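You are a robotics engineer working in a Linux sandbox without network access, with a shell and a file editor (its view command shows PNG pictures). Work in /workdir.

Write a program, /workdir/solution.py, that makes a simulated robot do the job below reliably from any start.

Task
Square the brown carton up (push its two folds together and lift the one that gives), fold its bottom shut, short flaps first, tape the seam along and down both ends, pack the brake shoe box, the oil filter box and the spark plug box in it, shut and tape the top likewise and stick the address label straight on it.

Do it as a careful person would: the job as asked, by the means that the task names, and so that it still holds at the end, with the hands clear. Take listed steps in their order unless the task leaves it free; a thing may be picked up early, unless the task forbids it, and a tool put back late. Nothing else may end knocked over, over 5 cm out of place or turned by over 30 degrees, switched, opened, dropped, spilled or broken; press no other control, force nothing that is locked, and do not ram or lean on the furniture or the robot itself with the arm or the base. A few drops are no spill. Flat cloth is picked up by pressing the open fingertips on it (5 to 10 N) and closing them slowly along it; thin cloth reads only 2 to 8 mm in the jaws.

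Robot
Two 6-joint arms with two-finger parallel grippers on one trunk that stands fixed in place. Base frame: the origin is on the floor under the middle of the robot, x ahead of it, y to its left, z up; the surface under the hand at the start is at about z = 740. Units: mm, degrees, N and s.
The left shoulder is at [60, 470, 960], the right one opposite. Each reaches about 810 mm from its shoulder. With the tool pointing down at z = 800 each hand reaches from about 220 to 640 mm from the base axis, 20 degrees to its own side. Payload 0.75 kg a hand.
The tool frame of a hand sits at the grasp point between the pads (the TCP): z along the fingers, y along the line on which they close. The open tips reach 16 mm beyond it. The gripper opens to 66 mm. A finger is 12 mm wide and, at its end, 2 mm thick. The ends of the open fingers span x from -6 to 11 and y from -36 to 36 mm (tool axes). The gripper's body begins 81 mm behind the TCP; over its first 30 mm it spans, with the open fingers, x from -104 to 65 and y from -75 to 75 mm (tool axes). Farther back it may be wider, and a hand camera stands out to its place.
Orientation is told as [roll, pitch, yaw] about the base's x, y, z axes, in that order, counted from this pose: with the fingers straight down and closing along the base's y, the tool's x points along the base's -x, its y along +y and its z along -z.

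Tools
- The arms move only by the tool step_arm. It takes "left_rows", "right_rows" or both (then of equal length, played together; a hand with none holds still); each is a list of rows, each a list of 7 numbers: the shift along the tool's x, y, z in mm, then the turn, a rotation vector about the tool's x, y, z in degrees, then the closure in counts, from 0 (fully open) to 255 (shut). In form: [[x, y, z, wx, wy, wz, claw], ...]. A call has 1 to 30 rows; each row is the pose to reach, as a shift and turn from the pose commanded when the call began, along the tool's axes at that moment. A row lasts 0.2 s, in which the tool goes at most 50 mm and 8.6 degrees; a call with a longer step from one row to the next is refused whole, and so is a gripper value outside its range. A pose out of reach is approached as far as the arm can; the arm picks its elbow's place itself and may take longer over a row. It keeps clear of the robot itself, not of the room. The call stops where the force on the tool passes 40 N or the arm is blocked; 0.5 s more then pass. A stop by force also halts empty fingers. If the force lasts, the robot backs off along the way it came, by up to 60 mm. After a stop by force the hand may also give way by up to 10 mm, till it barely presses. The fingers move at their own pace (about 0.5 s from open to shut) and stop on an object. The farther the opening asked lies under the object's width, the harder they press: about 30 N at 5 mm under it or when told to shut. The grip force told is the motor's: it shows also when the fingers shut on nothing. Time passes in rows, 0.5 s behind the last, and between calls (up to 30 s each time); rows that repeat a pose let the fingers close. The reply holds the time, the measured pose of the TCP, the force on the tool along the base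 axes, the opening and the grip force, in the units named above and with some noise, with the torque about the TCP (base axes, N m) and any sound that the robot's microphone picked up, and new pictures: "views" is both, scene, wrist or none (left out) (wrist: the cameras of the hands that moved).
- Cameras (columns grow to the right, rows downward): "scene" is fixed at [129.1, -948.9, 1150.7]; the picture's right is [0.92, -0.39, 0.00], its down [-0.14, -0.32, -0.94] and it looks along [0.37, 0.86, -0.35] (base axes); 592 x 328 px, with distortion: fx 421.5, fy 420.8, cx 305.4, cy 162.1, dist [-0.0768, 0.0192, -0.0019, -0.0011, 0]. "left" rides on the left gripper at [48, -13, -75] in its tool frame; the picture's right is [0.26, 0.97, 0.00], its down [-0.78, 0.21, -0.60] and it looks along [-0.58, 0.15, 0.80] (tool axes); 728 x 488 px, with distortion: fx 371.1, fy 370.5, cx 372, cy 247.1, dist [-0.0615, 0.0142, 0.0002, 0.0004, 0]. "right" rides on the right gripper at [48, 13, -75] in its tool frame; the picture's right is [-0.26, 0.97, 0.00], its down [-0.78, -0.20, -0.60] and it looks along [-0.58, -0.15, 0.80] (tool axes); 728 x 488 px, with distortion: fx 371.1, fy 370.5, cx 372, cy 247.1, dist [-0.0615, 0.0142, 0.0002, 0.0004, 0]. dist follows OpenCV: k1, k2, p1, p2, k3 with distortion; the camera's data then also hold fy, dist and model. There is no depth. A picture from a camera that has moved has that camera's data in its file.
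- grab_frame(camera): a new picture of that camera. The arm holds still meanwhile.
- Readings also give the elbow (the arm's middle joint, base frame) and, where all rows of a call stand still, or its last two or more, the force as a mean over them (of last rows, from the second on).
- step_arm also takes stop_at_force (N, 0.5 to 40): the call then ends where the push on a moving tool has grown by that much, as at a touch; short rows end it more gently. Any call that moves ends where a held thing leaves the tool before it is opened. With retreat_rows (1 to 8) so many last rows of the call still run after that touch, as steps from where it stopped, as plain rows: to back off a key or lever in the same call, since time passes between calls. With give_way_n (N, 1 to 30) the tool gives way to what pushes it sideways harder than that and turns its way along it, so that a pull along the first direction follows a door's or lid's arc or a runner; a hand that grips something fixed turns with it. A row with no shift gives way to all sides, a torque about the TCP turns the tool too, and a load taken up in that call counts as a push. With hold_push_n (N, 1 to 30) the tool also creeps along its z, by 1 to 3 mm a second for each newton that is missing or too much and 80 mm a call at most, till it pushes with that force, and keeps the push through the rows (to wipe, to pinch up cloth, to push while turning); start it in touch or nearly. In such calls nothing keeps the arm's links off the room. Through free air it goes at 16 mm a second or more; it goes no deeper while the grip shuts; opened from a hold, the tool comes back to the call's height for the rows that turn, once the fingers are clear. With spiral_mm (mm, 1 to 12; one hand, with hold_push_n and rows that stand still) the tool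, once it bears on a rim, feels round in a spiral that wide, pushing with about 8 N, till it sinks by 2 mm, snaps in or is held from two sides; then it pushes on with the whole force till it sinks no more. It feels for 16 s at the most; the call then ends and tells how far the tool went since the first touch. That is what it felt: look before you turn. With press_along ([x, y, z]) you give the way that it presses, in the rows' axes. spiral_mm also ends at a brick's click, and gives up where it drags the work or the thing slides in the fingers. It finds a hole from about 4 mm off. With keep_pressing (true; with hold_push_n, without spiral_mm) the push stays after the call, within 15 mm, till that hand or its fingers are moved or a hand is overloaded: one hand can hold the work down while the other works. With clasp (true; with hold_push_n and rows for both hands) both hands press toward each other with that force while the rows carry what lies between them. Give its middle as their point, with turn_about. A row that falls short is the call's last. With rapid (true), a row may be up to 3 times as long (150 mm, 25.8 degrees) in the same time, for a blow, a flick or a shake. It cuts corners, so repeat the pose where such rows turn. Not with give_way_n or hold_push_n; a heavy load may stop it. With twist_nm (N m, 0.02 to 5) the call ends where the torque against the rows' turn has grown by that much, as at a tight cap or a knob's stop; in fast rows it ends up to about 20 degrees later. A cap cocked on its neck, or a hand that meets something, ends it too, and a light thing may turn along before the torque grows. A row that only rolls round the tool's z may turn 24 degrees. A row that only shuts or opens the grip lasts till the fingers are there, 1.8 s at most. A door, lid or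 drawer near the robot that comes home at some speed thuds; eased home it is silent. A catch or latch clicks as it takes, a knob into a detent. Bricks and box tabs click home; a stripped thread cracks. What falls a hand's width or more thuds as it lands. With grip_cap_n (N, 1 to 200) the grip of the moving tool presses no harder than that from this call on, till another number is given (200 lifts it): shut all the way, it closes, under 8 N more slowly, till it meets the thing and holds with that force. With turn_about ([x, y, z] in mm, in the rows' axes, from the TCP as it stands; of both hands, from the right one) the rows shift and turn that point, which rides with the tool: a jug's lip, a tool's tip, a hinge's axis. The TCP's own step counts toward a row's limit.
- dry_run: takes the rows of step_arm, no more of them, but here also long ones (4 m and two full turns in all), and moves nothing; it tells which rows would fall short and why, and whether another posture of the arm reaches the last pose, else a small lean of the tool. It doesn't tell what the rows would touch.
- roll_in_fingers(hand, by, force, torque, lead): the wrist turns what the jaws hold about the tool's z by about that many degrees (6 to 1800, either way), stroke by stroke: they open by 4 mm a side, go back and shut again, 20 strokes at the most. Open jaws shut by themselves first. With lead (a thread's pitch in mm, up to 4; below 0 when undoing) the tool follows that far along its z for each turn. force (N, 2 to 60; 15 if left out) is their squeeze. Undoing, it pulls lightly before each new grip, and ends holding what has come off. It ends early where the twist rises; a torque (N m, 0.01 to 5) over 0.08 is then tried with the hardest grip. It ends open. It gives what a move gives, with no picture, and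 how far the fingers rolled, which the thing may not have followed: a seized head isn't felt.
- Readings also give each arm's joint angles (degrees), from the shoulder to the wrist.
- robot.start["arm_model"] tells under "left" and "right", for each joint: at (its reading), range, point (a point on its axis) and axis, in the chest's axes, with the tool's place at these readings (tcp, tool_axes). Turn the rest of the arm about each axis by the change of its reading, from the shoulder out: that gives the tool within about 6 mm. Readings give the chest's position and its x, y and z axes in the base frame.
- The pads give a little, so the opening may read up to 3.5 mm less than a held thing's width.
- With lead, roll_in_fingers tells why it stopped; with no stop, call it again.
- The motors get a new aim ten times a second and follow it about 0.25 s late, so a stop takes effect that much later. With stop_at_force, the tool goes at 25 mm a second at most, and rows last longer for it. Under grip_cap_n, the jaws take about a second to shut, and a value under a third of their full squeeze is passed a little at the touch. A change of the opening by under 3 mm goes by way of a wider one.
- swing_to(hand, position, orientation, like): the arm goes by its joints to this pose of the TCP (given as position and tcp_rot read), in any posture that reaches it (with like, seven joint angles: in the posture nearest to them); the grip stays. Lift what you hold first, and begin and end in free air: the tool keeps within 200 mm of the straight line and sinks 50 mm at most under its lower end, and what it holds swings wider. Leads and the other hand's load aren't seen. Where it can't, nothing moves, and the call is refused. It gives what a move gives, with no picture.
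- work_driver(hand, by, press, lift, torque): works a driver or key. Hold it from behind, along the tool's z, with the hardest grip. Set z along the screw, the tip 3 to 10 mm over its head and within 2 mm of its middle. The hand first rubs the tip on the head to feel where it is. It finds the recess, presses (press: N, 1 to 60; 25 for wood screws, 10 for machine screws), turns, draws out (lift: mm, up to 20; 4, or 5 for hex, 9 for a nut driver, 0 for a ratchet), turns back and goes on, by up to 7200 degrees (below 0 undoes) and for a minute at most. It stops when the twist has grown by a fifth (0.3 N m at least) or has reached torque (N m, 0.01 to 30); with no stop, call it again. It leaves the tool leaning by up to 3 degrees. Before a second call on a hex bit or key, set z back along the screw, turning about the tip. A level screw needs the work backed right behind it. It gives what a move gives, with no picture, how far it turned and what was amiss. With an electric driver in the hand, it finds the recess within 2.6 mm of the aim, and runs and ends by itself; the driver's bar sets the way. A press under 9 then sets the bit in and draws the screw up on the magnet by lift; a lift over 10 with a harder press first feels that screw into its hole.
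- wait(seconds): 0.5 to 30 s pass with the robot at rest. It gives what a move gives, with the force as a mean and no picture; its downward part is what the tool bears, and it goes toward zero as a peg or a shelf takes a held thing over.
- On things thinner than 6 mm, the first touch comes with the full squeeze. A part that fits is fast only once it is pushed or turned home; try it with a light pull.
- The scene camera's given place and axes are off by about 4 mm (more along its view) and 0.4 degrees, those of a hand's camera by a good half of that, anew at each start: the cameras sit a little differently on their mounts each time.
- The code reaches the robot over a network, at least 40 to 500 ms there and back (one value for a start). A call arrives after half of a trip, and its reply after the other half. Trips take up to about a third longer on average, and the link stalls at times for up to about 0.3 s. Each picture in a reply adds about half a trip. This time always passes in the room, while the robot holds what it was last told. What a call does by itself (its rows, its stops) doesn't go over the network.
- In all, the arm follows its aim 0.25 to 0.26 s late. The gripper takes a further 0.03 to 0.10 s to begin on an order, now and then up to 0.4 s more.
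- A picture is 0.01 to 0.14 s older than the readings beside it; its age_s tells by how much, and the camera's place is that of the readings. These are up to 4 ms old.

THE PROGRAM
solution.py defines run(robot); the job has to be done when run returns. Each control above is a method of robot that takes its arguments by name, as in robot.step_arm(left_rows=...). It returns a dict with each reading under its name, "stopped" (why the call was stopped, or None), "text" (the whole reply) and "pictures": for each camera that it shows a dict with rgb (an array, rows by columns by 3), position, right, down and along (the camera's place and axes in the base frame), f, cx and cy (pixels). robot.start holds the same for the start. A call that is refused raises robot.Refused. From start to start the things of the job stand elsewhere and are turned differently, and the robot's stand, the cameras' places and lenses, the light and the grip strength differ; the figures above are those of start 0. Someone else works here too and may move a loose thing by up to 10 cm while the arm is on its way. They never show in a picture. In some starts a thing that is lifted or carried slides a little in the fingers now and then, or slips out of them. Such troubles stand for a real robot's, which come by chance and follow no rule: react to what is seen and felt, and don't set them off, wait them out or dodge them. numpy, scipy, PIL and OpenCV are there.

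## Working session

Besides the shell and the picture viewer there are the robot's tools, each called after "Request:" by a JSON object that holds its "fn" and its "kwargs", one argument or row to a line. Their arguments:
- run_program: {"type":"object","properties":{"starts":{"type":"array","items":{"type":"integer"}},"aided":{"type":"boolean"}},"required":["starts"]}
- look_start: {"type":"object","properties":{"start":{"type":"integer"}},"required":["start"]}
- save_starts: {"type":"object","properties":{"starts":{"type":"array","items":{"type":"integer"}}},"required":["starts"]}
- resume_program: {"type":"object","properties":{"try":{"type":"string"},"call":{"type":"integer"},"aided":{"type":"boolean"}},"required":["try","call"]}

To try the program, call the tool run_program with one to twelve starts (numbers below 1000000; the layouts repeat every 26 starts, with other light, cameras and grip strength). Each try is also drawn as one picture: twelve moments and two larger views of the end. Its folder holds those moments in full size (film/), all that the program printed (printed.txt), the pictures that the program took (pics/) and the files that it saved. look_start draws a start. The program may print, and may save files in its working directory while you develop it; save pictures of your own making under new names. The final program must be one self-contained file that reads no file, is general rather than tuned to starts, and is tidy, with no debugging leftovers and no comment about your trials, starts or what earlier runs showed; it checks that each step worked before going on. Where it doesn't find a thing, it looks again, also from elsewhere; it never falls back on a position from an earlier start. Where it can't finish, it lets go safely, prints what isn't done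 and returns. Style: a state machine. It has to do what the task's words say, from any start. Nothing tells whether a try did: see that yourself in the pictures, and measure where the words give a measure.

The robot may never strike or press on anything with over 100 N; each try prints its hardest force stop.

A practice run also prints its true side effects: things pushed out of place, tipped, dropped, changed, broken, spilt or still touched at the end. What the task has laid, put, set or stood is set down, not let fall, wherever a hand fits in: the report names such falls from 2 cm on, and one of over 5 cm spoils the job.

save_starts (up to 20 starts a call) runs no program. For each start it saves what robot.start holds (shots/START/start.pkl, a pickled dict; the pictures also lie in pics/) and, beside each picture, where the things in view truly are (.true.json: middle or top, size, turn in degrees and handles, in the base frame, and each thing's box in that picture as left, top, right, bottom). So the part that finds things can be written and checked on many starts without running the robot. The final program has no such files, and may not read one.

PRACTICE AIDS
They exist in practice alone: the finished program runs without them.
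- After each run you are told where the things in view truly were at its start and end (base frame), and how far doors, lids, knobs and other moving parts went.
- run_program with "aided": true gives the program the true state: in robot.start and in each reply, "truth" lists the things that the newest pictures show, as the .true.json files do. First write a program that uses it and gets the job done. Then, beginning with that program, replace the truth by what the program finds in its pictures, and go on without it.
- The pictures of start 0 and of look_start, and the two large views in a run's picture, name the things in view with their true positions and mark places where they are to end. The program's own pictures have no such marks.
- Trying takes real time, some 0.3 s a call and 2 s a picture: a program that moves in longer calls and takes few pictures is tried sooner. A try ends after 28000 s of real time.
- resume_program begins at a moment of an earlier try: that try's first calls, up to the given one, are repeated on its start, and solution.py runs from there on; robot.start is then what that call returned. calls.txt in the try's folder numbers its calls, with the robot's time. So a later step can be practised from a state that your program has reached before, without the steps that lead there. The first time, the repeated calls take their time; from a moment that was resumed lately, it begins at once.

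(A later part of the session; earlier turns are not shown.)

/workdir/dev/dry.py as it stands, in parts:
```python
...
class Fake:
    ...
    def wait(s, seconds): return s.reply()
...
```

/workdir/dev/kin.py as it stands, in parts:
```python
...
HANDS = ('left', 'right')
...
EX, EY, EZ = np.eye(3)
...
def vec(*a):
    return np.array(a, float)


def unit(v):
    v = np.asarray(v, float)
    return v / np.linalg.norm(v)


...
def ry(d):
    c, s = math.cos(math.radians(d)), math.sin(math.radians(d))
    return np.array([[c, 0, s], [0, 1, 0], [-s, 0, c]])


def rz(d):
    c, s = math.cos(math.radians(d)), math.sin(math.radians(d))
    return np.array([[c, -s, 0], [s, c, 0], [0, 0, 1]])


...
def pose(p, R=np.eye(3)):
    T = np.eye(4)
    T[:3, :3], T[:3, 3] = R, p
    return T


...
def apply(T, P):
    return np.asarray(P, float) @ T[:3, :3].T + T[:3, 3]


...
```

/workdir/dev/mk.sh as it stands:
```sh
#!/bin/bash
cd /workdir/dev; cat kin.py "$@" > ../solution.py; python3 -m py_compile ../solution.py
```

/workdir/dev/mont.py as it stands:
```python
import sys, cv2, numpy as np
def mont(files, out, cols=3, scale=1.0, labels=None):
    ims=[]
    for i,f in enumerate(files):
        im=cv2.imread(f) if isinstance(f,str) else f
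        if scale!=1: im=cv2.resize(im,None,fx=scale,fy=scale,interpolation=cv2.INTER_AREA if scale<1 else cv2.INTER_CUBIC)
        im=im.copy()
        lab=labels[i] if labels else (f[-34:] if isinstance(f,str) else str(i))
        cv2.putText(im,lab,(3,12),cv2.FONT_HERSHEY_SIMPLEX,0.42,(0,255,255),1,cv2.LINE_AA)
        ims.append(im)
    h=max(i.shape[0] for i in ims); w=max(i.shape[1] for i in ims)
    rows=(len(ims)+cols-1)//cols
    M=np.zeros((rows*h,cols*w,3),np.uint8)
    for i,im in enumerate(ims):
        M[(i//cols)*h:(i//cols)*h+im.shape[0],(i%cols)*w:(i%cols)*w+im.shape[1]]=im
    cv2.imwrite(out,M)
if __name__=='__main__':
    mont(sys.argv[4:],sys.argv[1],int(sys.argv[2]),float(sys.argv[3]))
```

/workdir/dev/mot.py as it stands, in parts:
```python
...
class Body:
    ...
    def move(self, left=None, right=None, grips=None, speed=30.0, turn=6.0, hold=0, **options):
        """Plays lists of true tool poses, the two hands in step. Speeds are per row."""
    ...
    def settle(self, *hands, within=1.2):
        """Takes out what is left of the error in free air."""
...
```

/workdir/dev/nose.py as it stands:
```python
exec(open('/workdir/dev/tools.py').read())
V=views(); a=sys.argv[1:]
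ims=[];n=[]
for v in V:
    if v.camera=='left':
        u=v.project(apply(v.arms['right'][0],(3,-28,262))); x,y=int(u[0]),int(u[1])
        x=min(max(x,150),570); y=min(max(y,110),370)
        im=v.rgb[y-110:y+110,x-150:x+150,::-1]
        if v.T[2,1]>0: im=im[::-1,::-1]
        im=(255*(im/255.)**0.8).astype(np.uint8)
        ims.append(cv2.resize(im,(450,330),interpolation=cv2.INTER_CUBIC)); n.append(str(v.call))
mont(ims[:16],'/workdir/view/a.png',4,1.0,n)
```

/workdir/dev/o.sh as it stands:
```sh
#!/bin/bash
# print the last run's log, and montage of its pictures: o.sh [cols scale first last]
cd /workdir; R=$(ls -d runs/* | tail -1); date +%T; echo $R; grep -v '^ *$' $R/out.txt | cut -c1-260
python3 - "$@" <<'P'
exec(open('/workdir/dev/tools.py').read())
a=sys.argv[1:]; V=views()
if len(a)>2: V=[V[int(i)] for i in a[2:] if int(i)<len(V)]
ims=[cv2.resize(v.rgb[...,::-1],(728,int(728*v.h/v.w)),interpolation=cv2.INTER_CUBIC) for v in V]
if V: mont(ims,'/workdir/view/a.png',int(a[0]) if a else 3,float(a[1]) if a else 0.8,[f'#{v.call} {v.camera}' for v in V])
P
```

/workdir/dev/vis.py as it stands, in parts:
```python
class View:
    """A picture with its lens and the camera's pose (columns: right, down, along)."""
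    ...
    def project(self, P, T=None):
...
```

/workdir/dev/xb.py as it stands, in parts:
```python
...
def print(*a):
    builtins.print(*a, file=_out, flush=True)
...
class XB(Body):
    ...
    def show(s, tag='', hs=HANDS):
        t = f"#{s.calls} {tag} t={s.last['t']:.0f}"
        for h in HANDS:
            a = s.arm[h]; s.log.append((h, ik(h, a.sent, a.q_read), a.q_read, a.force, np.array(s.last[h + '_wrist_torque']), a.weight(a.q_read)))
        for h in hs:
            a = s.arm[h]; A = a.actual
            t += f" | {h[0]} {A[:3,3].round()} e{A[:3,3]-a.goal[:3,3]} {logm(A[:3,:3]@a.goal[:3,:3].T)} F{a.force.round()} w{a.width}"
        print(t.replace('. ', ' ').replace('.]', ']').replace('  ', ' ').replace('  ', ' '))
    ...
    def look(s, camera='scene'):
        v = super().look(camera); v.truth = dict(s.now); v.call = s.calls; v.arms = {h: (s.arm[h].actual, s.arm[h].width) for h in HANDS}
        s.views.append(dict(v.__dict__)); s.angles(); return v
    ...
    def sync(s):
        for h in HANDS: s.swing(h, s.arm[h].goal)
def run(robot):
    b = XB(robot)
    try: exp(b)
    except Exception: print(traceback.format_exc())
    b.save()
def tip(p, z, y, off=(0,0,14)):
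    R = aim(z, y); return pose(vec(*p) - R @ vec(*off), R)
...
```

```bash
cd /workdir; dev/o.sh 4 0.6; python3 dev/nose.py
```

```text
06:09:37
runs/017_start11
#8 shut t=12 | r [ 366 -463 769] e[2.2 0.8 0.4] [ 0.3 -0.4 0.1] F[ 2 -1 -0] w21.8
32.7
#10 lifted t=18 | r [ 443 -449 1069] e[ 0 0.7 -1 ] [0.2 0.3 1 ] F[ 2 1 -8] w21.8
     lW=2 carton[440, -25, 742] y-90 t0
gun centre in tool [  4.3  19.9 117.6] beta 92.07157691948963 [[449.0, -444.0, 1046.0]] 62 handle in tool [ 4.5  3.4 23.6]
#14 dragged t=30 | l [448 -40 768] e[ 8.1 0.5 10.5] [-0.7 -0.8 0.6] F[-7 14 9] w65.6 | r [ 443 -449 1073] e[0.5 0.2 2.9] [ 0.2 -0.3 0.9] F[ 2 1 -5] w21.8
     lW=2 carton[464, -82, 742] y-89 t0
#18 left down t=37 | l [443 13 768] e[ 2.7 -1.4 8.6] [-0.8 -0 0.4] F[-8 8 11] w66.0 | r [ 444 -450 1074] e[ 0.9 -0.2 4.2] [ 0.2 -0.5 0.9] F[ 2 1 -4] w21.8
     lW=2 carton[466, -86, 742] y-89 t0
gun centre in tool [  4.2  15.5 118.5] beta 92.01144526217578 [[438.0, -211.0, 1046.0]] 89 handle in tool [ 2.7 -1.2 25. ]
#26 press t=51 | r [ 372 -46 1000] e[2.7 3.1 7.9] [ 0.3 -1.8 0.6] F[3 6 6] w21.8
     lW=2 carton[467, -87, 742] y-89 t0
#28 pull t=54 | r [ 324 -49 1001] e[4.6 0.6 8.9] [ 0.5 -1.5 -0.1] F[ 5 10 1] w21.8
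#30 up t=57 | r [ 309 -49 1029] e[-0.5 0.8 -1.4] [ 0.2 0.2 -0.3] F[ 0 1 -10] w21.8
#37 press-35 t=73 | r [223 -67 957] e[ 1.8 -1 3.1] [ 0.1 -0.3 0.1] F[-1 3 3] w21.8
     lW=2 carton[467, -88, 742] y-89 t0
#39 up t=75 | r [223 -67 980] e[ 0.2 -0.6 -0.3] [-0.1 0.4 -0 ] F[-0 1 -9] w21.8
#43 press-48 t=81 | r [186 -43 916] e[-2 1 6.5] [ 0.1 -0.5 0.6] F[-2 3 8] w21.8
     lW=2 carton[467, -88, 742] y-90 t0
#45 up t=83 | r [191 -44 934] e[ 0.7 0.6 -2.1] [-0.4 -0.3 0 ] F[-1 -0 -9] w21.8
#49 press-60 t=89 | r [161 -27 880] e[-5.1 2.3 18.2] [ 0.3 -1.8 1.3] F[-4 3 15] w22.3
#51 up t=91 | r [170 -30 890] e[ 2.3 -1 1.3] [-0.5 -0.7 0.2] F[ 1 0 -8] w21.8
     lW=2 carton[468, -88, 742] y-90 t0
#56 pull t=103 | r [ 413 -142 1013] e[-0.8 -1.9 4.2] [ 0.2 -0.3 0.3] F[-8 -7 -4] w21.8
```

View /workdir/view/a.png

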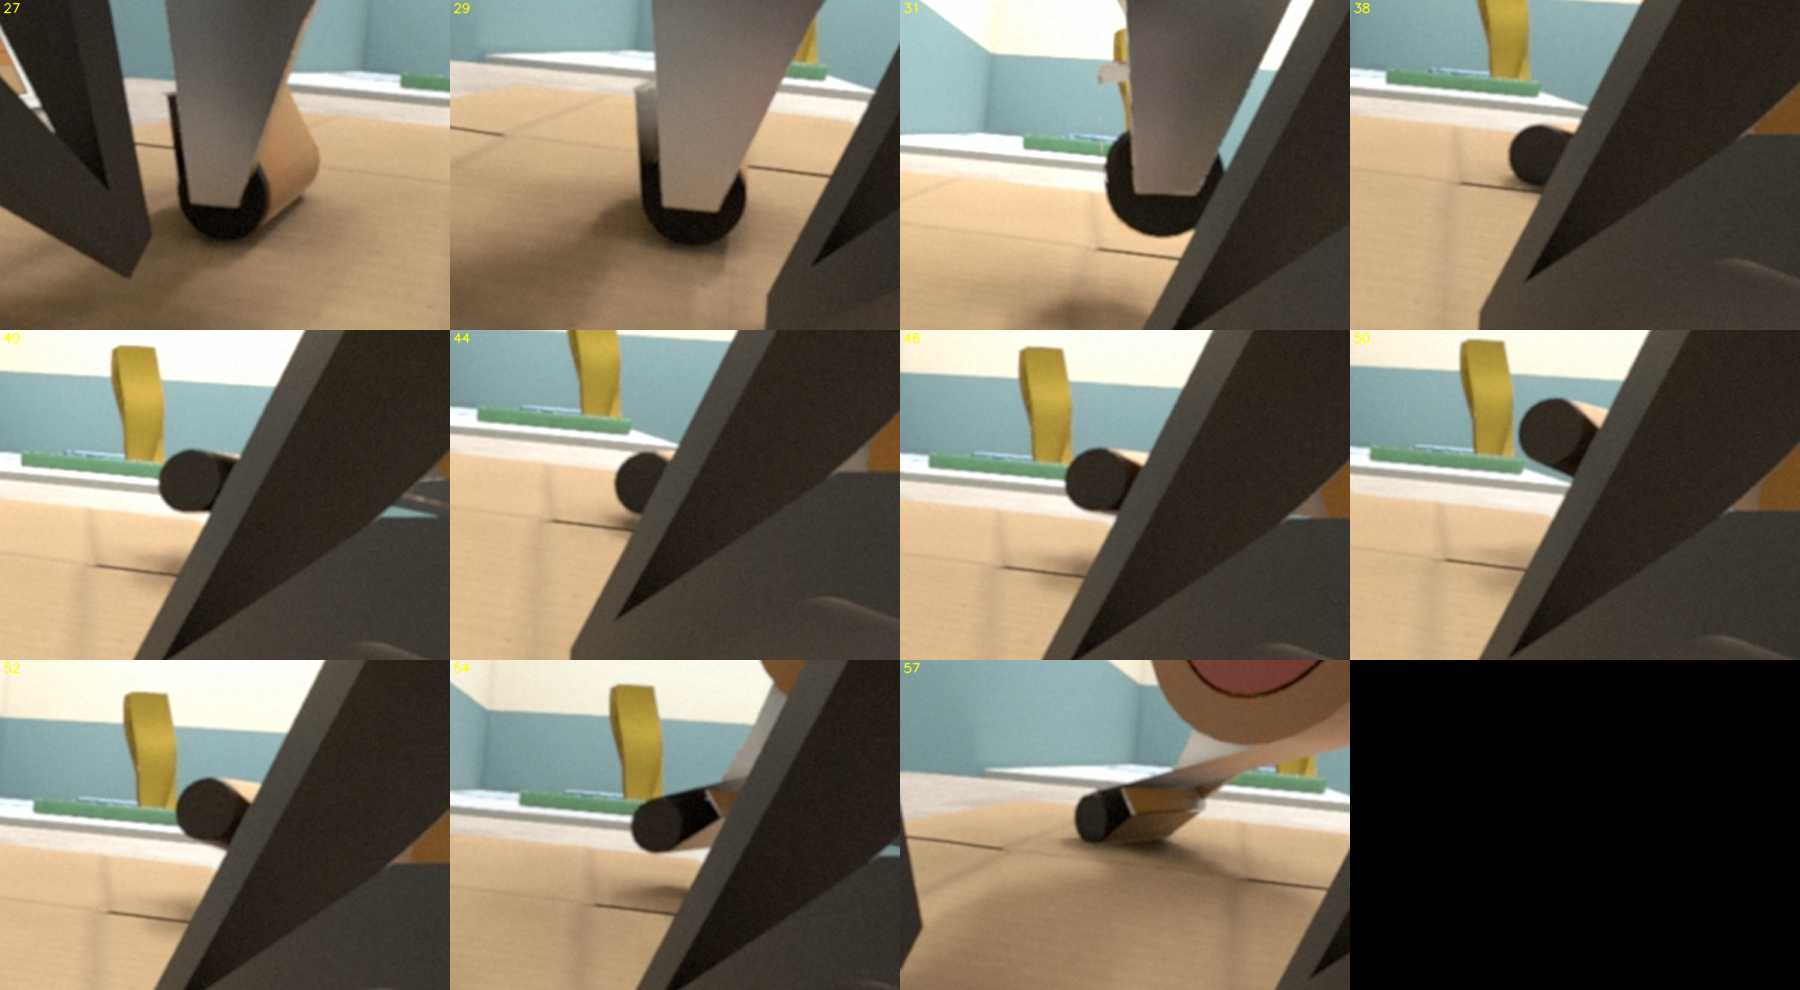

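```bash
cd /workdir
cat > dev/lay.py <<'P'
import json,pickle
exec(open('/workdir/dev/tools.py').read())
def truth(n):
    T={}
    for c in ('left','right','scene'):
        d=json.load(open(f'/workdir/shots/{n}/pics/000_{c}.true.json'))
        for t in (d if isinstance(d,list) else d['things']): T[t['name']]=t
    return T
def rect(c,yaw,x0,x1,y0,y1): return apply(pose([c[0],c[1],0],rz(yaw)),[[x0,y0,0],[x1,y0,0],[x1,y1,0],[x0,y1,0]])[:,:2]
if __name__=='__main__':
  ims=[]
  for n in range(26):
    T=truth(n); S=pickle.load(open(f'/workdir/shots/{n}/start.pkl','rb'))
    s=0.27
    gy,gx=np.meshgrid(np.arange(500,-850,-1/s),np.arange(900,50,-1/s))
    v=View(S['pictures']['scene']); uv=v.project(np.stack([gx,gy,np.full_like(gx,740)],-1)).astype(np.float32)
    im=cv2.remap(v.rgb[...,::-1],uv[...,0],uv[...,1],cv2.INTER_LINEAR).copy()
    px=lambda P:np.int32(np.stack([(500-P[:,1])*s,(900-P[:,0])*s],-1))
    for k,t in T.items():
        if k=='brown carton': P=rect(t['centre'],t['yaw'],-110,260,-127,127)
        elif 'size' in t and 'centre' in t and 'label' != k[-5:]: a,b_=t['size'][:2]; P=rect(t['centre'],t['yaw'],-a/2,a/2,-b_/2,b_/2)
        else: continue
        cv2.polylines(im,[px(P)],True,(255,0,0),1)
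    for y in (470,-470): cv2.circle(im,tuple(int(a) for a in px(np.array([[60,y]]))[0]),int(600*s),(0,255,0),1)
    cv2.line(im,(0,int(740*s)),(999,int(740*s)),(0,0,255),1)
    ims.append(im); g=T.get('red tape gun'); c=T['brown carton']
    print(n,c['centre'][:2],c['yaw'],g and (g['centre'][:2],g['yaw']),T['label feeder']['centre'][:2] if 'label feeder' in T else None)
  mont(ims,'/workdir/view/a.png',5,1.0)
P
python3 dev/lay.py
```

```text
0 [451.0, -229.0] -75.0 None [555.0, 13.0]
1 [496.0, -253.0] -109.0 ([513.0, -665.0], 18.0) [611.0, -24.0]
2 [340.0, -125.0] -90.0 ([364.0, -526.0], 10.0) [471.0, 120.0]
3 [342.0, -106.0] -90.0 None [530.0, 192.0]
4 [419.0, -138.0] -80.0 None None
5 [372.0, -103.0] -74.0 None [507.0, 189.0]
6 [490.0, -75.0] -90.0 ([514.0, -476.0], 10.0) [621.0, 170.0]
7 [390.0, -25.0] -90.0 ([414.0, -426.0], 10.0) [521.0, 220.0]
8 [439.0, -42.0] -67.0 None [639.0, 157.0]
9 [490.0, -125.0] -90.0 ([514.0, -526.0], 10.0) [621.0, 120.0]
10 [266.0, -115.0] -84.0 ([352.0, -496.0], 22.0) [546.0, 83.0]
11 [440.0, -25.0] -90.0 ([464.0, -426.0], 10.0) [571.0, 220.0]Traceback (most recent call last):
  File "/workdir/dev/lay.py", line 26, in <module>
    ims.append(im); g=T.get('red tape gun'); c=T['brown carton']
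                                               ~^^^^^^^^^^^^^^^^
KeyError: 'brown carton'
```

View /workdir/view/a.png

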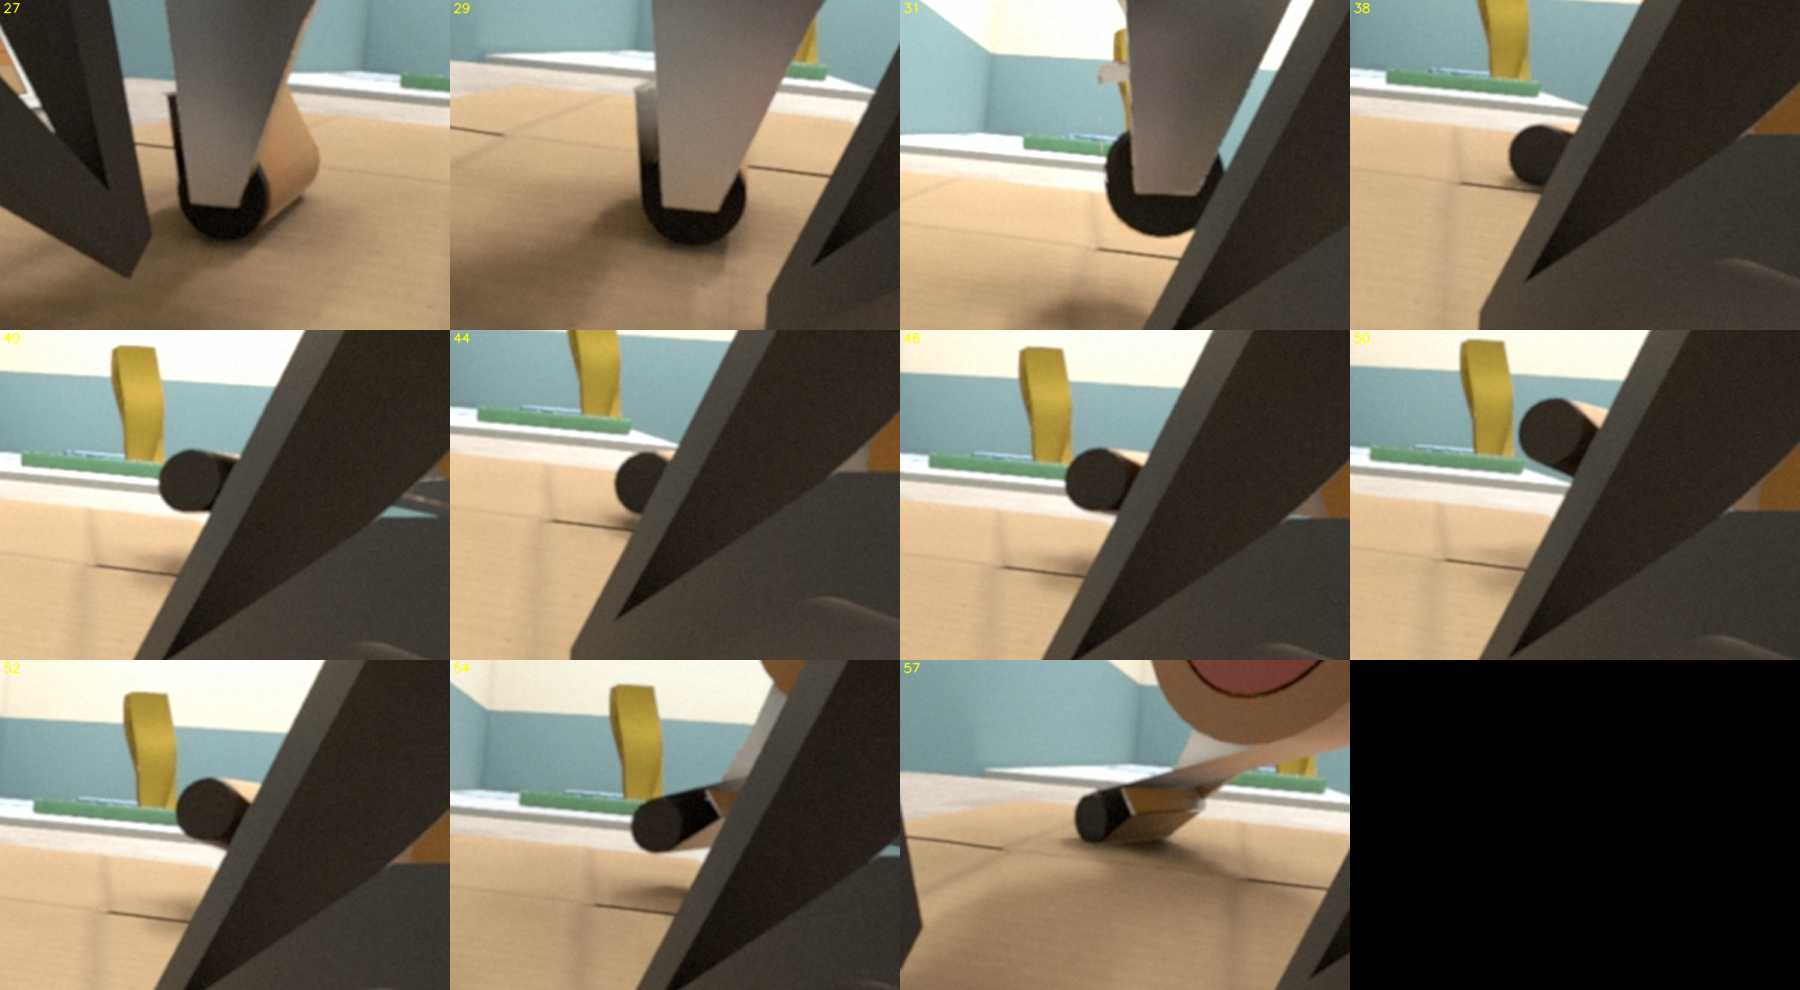

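```bash
cd /workdir; python3 - <<'P'
s=open('dev/lay.py').read()
s=s.replace("    return T\n","""    if 'brown carton' not in T:
        t=T['brown carton back wall']; p,c=vec(*t['pivot']),vec(*t['centre']); X=unit((p-c)*[1,1,0])
        T['brown carton']=dict(centre=list((c-150*X).round()),yaw=round(math.degrees(math.atan2(X[1],X[0]))))
    return T
""",1)
s=s.replace("    print(n,","    0 and print(n,").replace("; print(n,","; 0 and print(n,")
open('dev/lay.py','w').write(s)
P
python3 dev/lay.py
```

```text
(no output)
```

View /workdir/view/a.png

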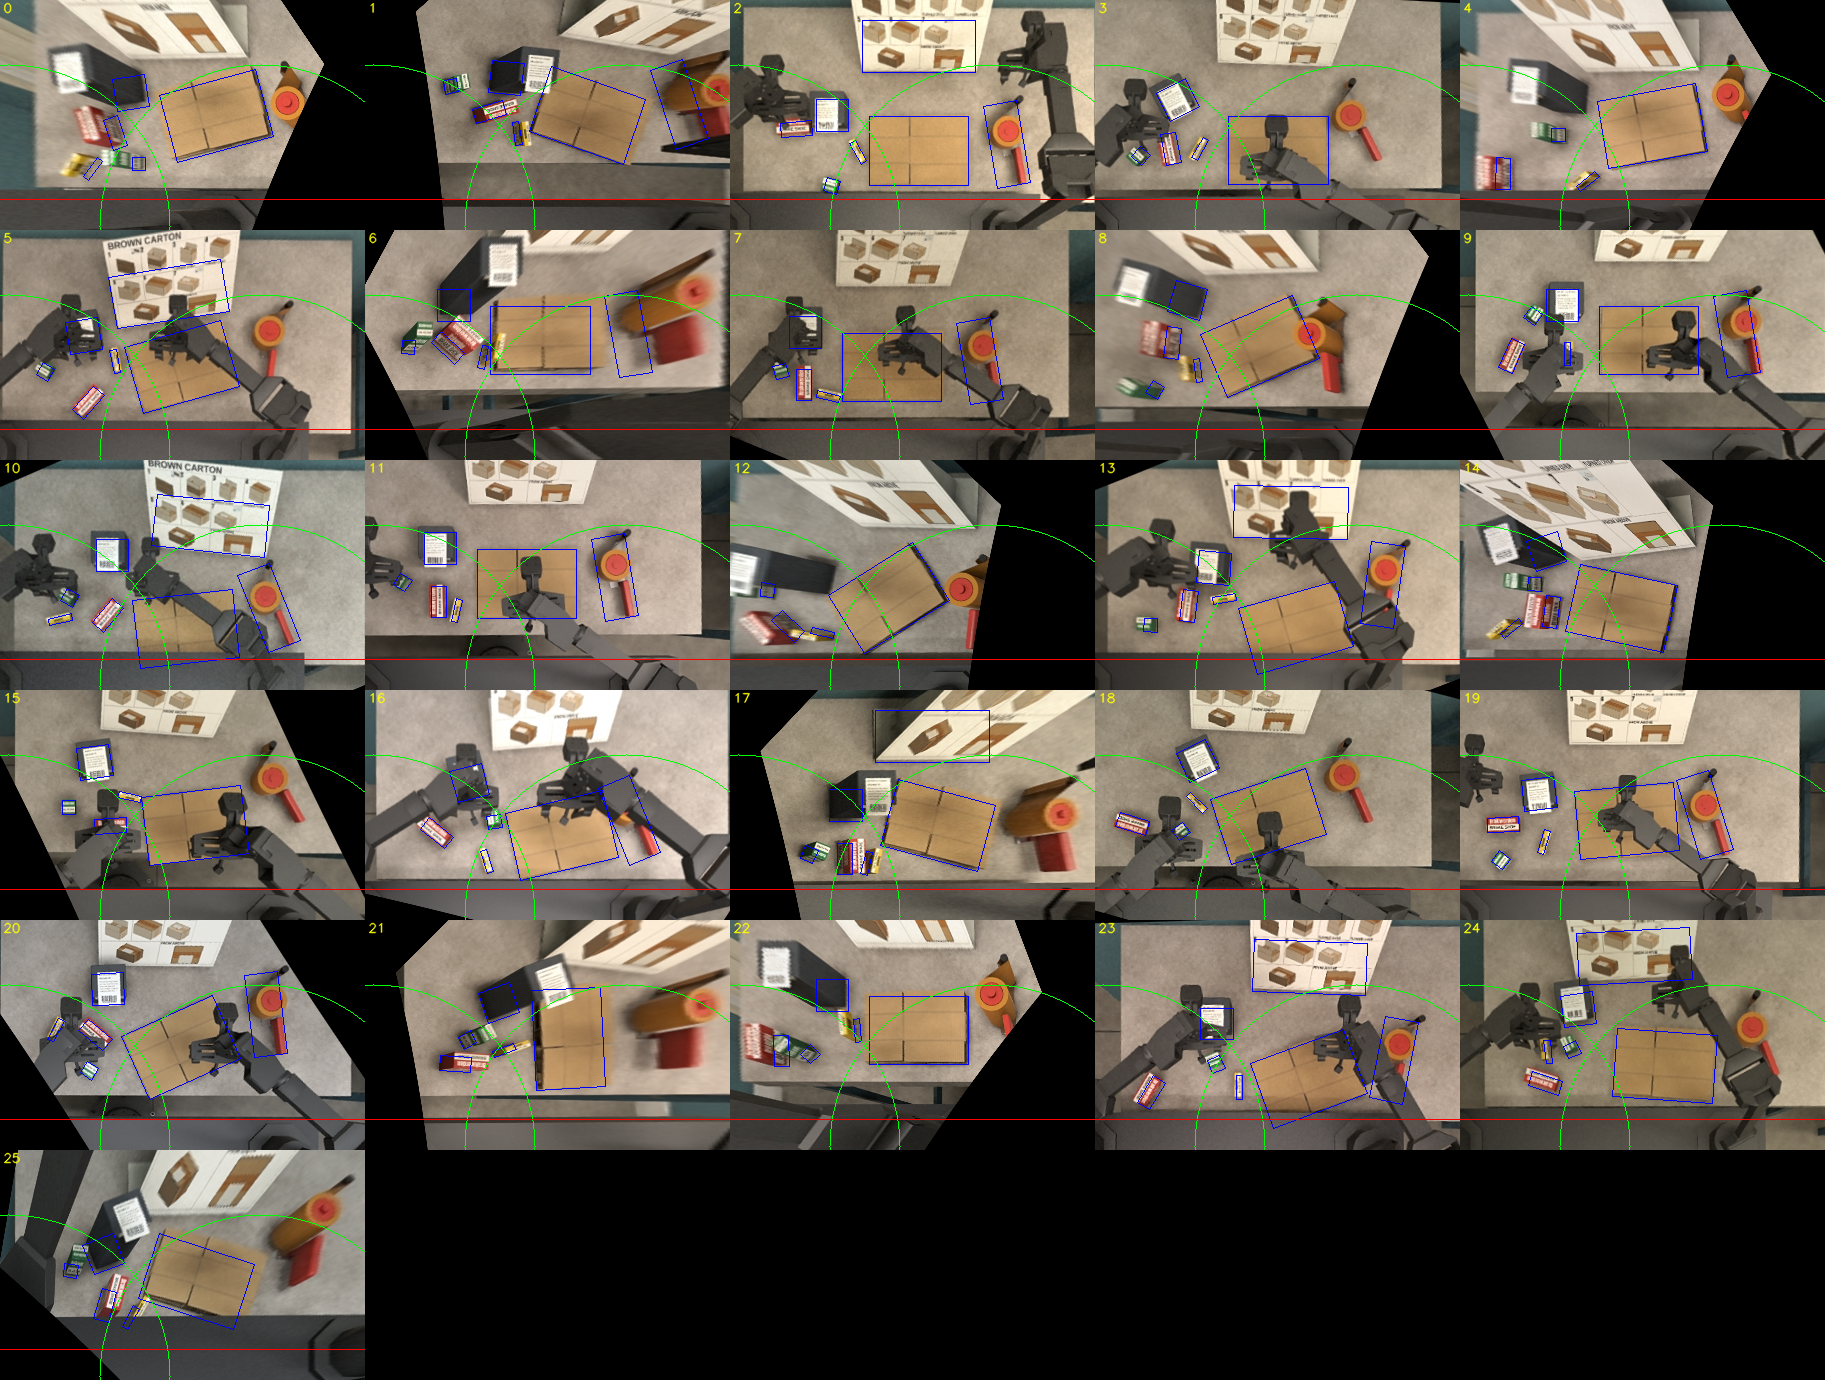

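```bash
cd /workdir/dev; cat > xs.py <<'E'

def cframe(b):
    b.look(); t = b.truth['brown carton']
    return pose([t['centre'][0], t['centre'][1], 740], rz(t['yaw']))
def square(b, C, top=135):
    dz = dict(left=0, right=-2.9)
    def L(t, x, z, y=0): return C @ tip([x, y, z + dz['left']], ry(-t) @ -EZ, EY, (-1.5, 0, 15))
    def Rr(t, x, z, y=0): return C @ tip([x, y, z + dz['right']], ry(t) @ -EZ, -EY, (-1.5, 0, 15))
    def arc(th, s=0, rho=150):
        f = vec(110, 0, 3) + ry(-th) @ vec(rho, 0, 0)
        return Rr(min(32 + th * .4, 58), f[0] - s, f[2], -s / 4)
    tl, zl, tr, zr, s = 25, 4.5, 32, 8.7, 16
    b.move(left=L(10, -125, 90), right=Rr(20, 275, 90))
    b.move(left=L(tl, -122, 12), right=Rr(tr, 272, 16), speed=10)
    b.move(left=L(tl, -118, zl), right=Rr(tr, 268, zr), speed=4); b.settle(*HANDS, within=0.6)
    b.move(left=L(tl, -110 + s, zl, -6), right=Rr(tr, 260 - s, zr, -4), speed=4)
    b.move(right=[Rr(tr, 260 - s - up * up / 300, zr + up, -4) for up in (20, 45)], speed=4); b.show('up'); b.look()
    ths = (22, 30, 38, 46, 54, 62)
    b.move(left=[L(tl, -110 + s * (1 - th / 70), zl, -3) for th in ths], right=[arc(th, s * (1 - th / 70), 150 - max(0, th - 38) / 2) for th in ths], speed=6); b.show('62'); b.look()
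    b.move(left=L(tl, -130, 40), speed=10); b.look()
    H = lambda z, y=-112: C @ tip([0, y, z], [0.25, 0.62, -0.75], [1, 0, 0.0], (8.5, 0, 15))
    H = lambda z, y=-112: C @ tip([0, y, z], [0, 0.62, -0.75], [1, 0, 0.0], (8.5, 0, 15))
    b.move(left=[L(tl, -150, 110, -60), H(110, -200), H(30, -150), H(15)]); b.move(left=H(-4), speed=6); b.show('held'); b.look()
    for a0, a1 in ((62, 90), (90, 115), (115, top)):
        b.move(right=[arc(th, -2, 138) for th in np.linspace(a0, a1, 5)], speed=8); b.show(f'{a1}'); b.look()
        b.move(right=[arc(th, -2, 138) for th in np.linspace(a1, a1 - 55, 8)], speed=12); b.look()
        b.move(right=[arc(th, -2, 138) for th in np.linspace(a1 - 55, a1, 8)], speed=12)
    b.move(right=[arc(th, -2, 138) for th in np.linspace(top, 70, 8)], speed=12); b.look()
    return H
E
cat > e_sq3.py <<'E'
def exp(b):
    b.sync()
    C = cframe(b); H = square(b, C)
    b.robot.wait(seconds=10); b.look(); b.look('left')
E
./mk.sh vis.py mot.py xb.py xs.py e_sq3.py; python3 dry.py
```

```text
DRY: ok
```

Request:
{"fn": "run_program", "kwargs": {
  "starts": [11],
  "aided": true
}}

```text
start 11: the program ran to its end; ended at 83 s after 39 calls; force stops 0; side effects: carton right bottom is still touched; carton left bottom is still touched; picture: runs/018_start11/film.png
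truly, at the start (base frame, mm): brown carton middle [440.0, -25.0, 742.0], turned -90.0 degrees; brake shoe box middle [375.0, 225.0, 757.0], turned 0.0 degrees; brown carton inside top [395.0, -25.0, 818.0], turned -90.0 degrees; oil filter box middle [446.0, 360.0, 760.0], turned 148.0 degrees; spark plug box middle [341.0, 160.0, 752.0], turned 167.0 degrees; address label middle [545.0, 220.0, 815.0], turned -90.0 degrees; brown carton front bottom flap middle [351.0, -25.0, 742.0], turned to 0.0 degrees (shut 90.0, open 0.0); brown carton back bottom flap middle [351.0, -175.0, 751.0], turned to 0.0 degrees (shut 90.0, open 0.0); brown carton left bottom flap middle [355.0, 10.0, 748.0], turned to 0.0 degrees (shut 90.0, open 0.0); brown carton back wall middle [440.0, -175.0, 751.0], turned to 178.0 degrees (shut 90.0, open 0.0); brown carton left wall middle [440.0, 10.0, 748.0], turned to 2.0 degrees (shut 90.0, open 0.0); label feeder middle [571.0, 220.0, 777.0], turned -90.0 degrees; brown carton front top flap middle [529.0, -25.0, 742.0], turned to 0.0 degrees (shut 90.0, open 0.0); brown carton left top flap middle [525.0, 10.0, 748.0], turned to 0.0 degrees (shut 90.0, open 0.0); brown carton back top flap middle [529.0, -175.0, 751.0], turned to 0.0 degrees (shut 90.0, open 0.0); red tape gun middle [464.0, -426.0, 769.0], turned 10.0 degrees
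truly, at the end (base frame, mm): brown carton middle [352.0, -107.0, 804.0], turned -47.0 degrees; brake shoe box middle [375.0, 225.0, 757.0], turned 0.0 degrees; oil filter box middle [446.0, 360.0, 760.0], turned 148.0 degrees; spark plug box middle [341.0, 160.0, 752.0], turned 167.0 degrees; address label middle [545.0, 220.0, 815.0], turned -90.0 degrees; brown carton right wall middle [439.0, -150.0, 865.0], turned to 108.7 degrees (shut 90.0, open 0.0); brown carton right bottom flap middle [382.0, -199.0, 904.0], turned to 7.4 degrees (shut 90.0, open 0.0); brown carton left wall middle [287.0, 14.0, 874.0], turned to 108.7 degrees (shut 90.0, open 0.0); brown carton left bottom flap middle [239.0, -42.0, 916.0], turned to 9.0 degrees (shut 90.0, open 0.0); brown carton right top flap middle [493.0, -98.0, 824.0], turned to -0.5 degrees (shut 90.0, open 0.0); brown carton front bottom flap middle [296.0, -162.0, 846.0], turned to -0.8 degrees (shut 90.0, open 0.0); brown carton left top flap middle [342.0, 65.0, 833.0], turned to 1.2 degrees (shut 90.0, open 0.0); brown carton back wall middle [375.0, -29.0, 934.0], turned to 71.3 degrees (shut 90.0, open 0.0); brown carton back bottom flap middle [319.0, -83.0, 977.0], turned to -1.3 degrees (shut 90.0, open 0.0); brown carton back top flap middle [431.0, 25.0, 892.0], turned to 0.1 degrees (shut 90.0, open 0.0); red tape gun middle [464.0, -426.0, 769.0], turned 10.0 degrees
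truly, parts that move: brown carton front bottom flap turns from 90 (shut) to 0 (open) degrees: 0 at the start, -4.7 to 2.3 on the way, -0.8 at the end; brown carton back bottom flap turns from 90 (shut) to 0 (open) degrees: 0 at the start, -1.5 to 0 on the way, -1.3 at the end; brown carton left bottom flap turns from 90 (shut) to 0 (open) degrees: 0 at the start, 0 to 9 on the way, 9 at the end; brown carton back wall turns from 90 (shut) to 0 (open) degrees: 178 at the start, 60 to 178 on the way, 71.3 at the end; brown carton left wall turns from 90 (shut) to 0 (open) degrees: 2 at the start, 2 to 120 on the way, 108.7 at the end; brown carton front top flap turns from 90 (shut) to 0 (open) degrees: 0 at the start, 0 to 6 on the way, 2.3 at the end; brown carton left top flap turns from 90 (shut) to 0 (open) degrees: 0 at the start, 0 to 1.5 on the way, 1.2 at the end; brown carton back top flap turns from 90 (shut) to 0 (open) degrees: 0 at the start, 0 to 0.1 on the way, 0.1 at the end
```

```bash
cd /workdir; dev/o.sh 3 0.7 3 4 5 9 11 13
```

```text
06:18:27
runs/018_start11
     lW=2 carton[440, -25, 742] y-90 t0
#11 up t=18 | l [444 93 758] e[ 9.9 16.4 0.1] [0.8 0.3 0.7] F[-10 18 12] w66.0 | r [ 445 -292 800] e[ 8.7 -20.1 -2.3] [-0.7 -0.7 -1.2] F[ -2 -11 -4] w66.0
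     lW=19 carton[442, -28, 742] y-91 t0
#13 62 t=24 | l [444 97 758] e[7 5.9 0.2] [-0.1 -0 0.5] F[ 5 -0 -2] w66.0 | r [ 452 -225 881] e[ 12.7 -13.3 12.4] [ 1.6 -1.4 -2.1] F[ -9 -13 17] w66.0
     lW=63 carton[443, -26, 743] y-90 t1
     lW=63 carton[440, -4, 758] y-91 t9
#18 held t=33 | l [232 -26 822] e[-80.1 -1.1 80 ] [ 0.7 0.4 -1.2] F[-6 13 6] w65.6 | r [ 449 -213 873] e[ 9.2 -2.1 4.1] [ 0.9 -1.5 -0.8] F[ 4 -2 3] w65.5
     fB=2 fT=4 lW=109 carton[309, -162, 789] y-44 t18
#20 90 t=37 | l [232 -27 822] e[-80 -2.1 79.7] [ 0.6 0.4 -1.3] F[-6 10 6] w65.6 | r [ 459 -166 885] e[ 18.8 -15.2 0.5] [ 0.5 -1.4 -2.9] F[-0 -7 1] w64.9
     lW=120 rW=120 carton[337, -152, 801] y-31 t18
     fB=2 fT=2 lW=101 carton[319, -157, 788] y-41 t20
#25 115 t=48 | l [225 -29 820] e[-86.5 -3.8 77.5] [-0.1 1.2 -1.1] F[-7 4 5] w65.5 | r [ 484 -128 878] e[ 43.4 -35.6 6.1] [ 0.3 -2.2 -6 ] F[ 3 -12 2] w64.3
     fB=-4 lW=108 rB=18 carton[335, -92, 815] y-19 t29
     fB=-2 fT=2 lB=2 lW=104 rB=6 carton[319, -137, 812] y-46 t26
#30 135 t=59 | l [224 -29 820] e[-87.9 -4.2 77.9] [-0.2 1.1 -1.1] F[-7 6 6] w66.0 | r [486 -90 852] e[ 45.6 -36.9 7.5] [ 0.9 -1.9 -6.2] F[ 6 -13 5] w64.9
     fB=-5 fT=6 lW=109 rB=20 carton[338, -50, 806] y-18 t26
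     fT=3 lB=8 lW=115 rB=7 rW=115 carton[334, -120, 813] y-41 t36
     fT=2 lB=8 lW=109 rB=7 rW=109 carton[351, -106, 804] y-47 t29
     fT=2 lB=9 lW=109 rB=7 rW=109 carton[352, -107, 804] y-47 t29
```

View /workdir/view/a.png

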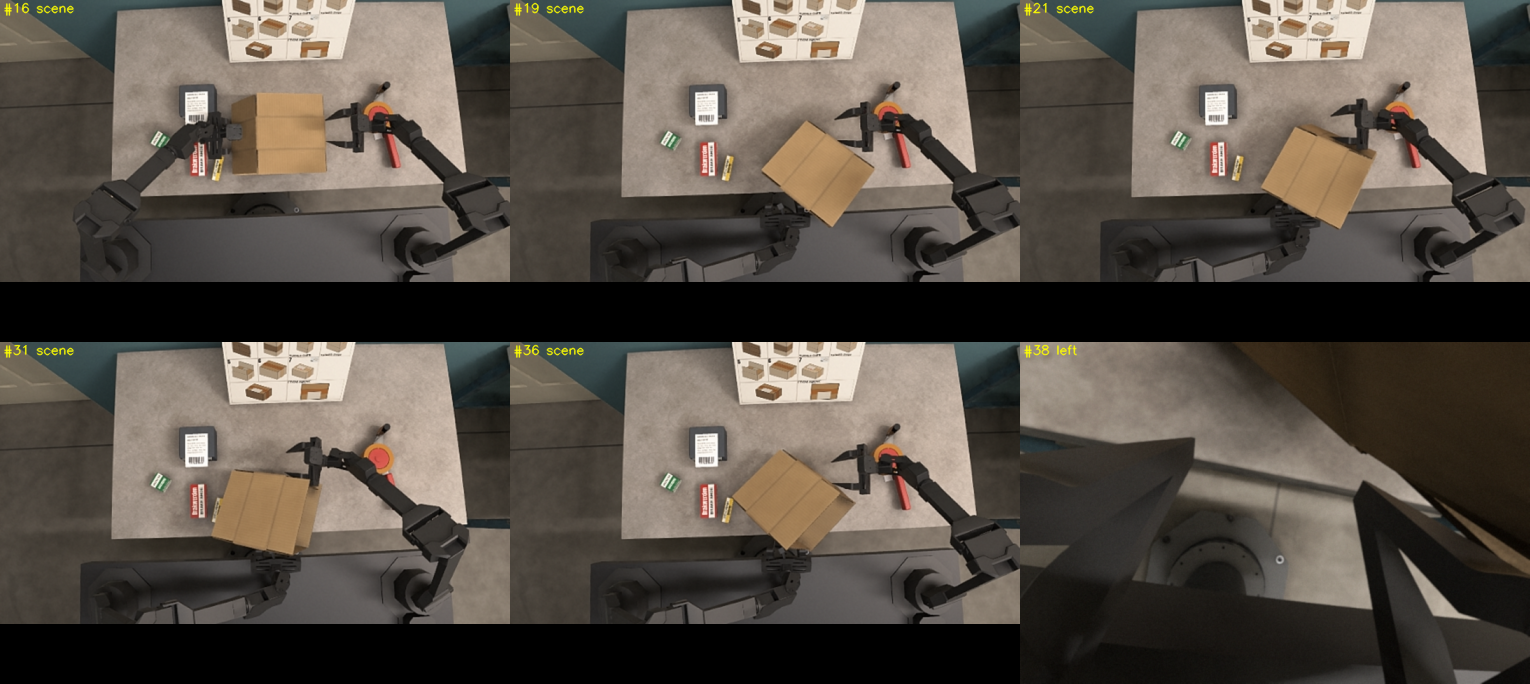

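```bash
cd /workdir; sed -n 14,20p runs/018_start11/calls.txt | cut -c1-400; python3 - <<'P'
import pickle
S=pickle.load(open('/workdir/shots/11/start.pkl','rb'))
print([k for k in S]); print(S['text'][:300]); print(S['arm_model']['right'] if 0 else '')
P
```

```text
14 24.1 s grab_frame
15 26.0 s step_arm
16 26.2 s grab_frame
17 31.9 s step_arm
18 32.9 s step_arm
19 33.2 s grab_frame
20 36.7 s step_arm
['stopped', 'text', 't', 'left_position', 'left_tcp_rot', 'left_force', 'left_wrist_torque', 'left_gripper_width', 'left_grasp_force', 'left_joint angles', 'left_elbow', 'right_position', 'right_tcp_rot', 'right_force', 'right_wrist_torque', 'right_gripper_width', 'right_grasp_force', 'right_joint angles', 'right_elbow', 'chest position', 'chest axes', 'pictures', 'arm_model']
t: 0.0
left_position: [418.0, 303.9, 1056.5]
left_tcp_rot: [0.6, 1.1, -0.1]
left_force: [0.3, -0.1, -0.9]
left_wrist_torque: [-0.03, -0.04, 0.01]
left_gripper_width: 66.0
left_grasp_force: 0.0
left_joint angles: [24.9, 7.7, 0.0, 81.0, -0.1, 92.6, 24.8]
left_elbow: [149.9, 428.0, 1249.0]
right_positi
```

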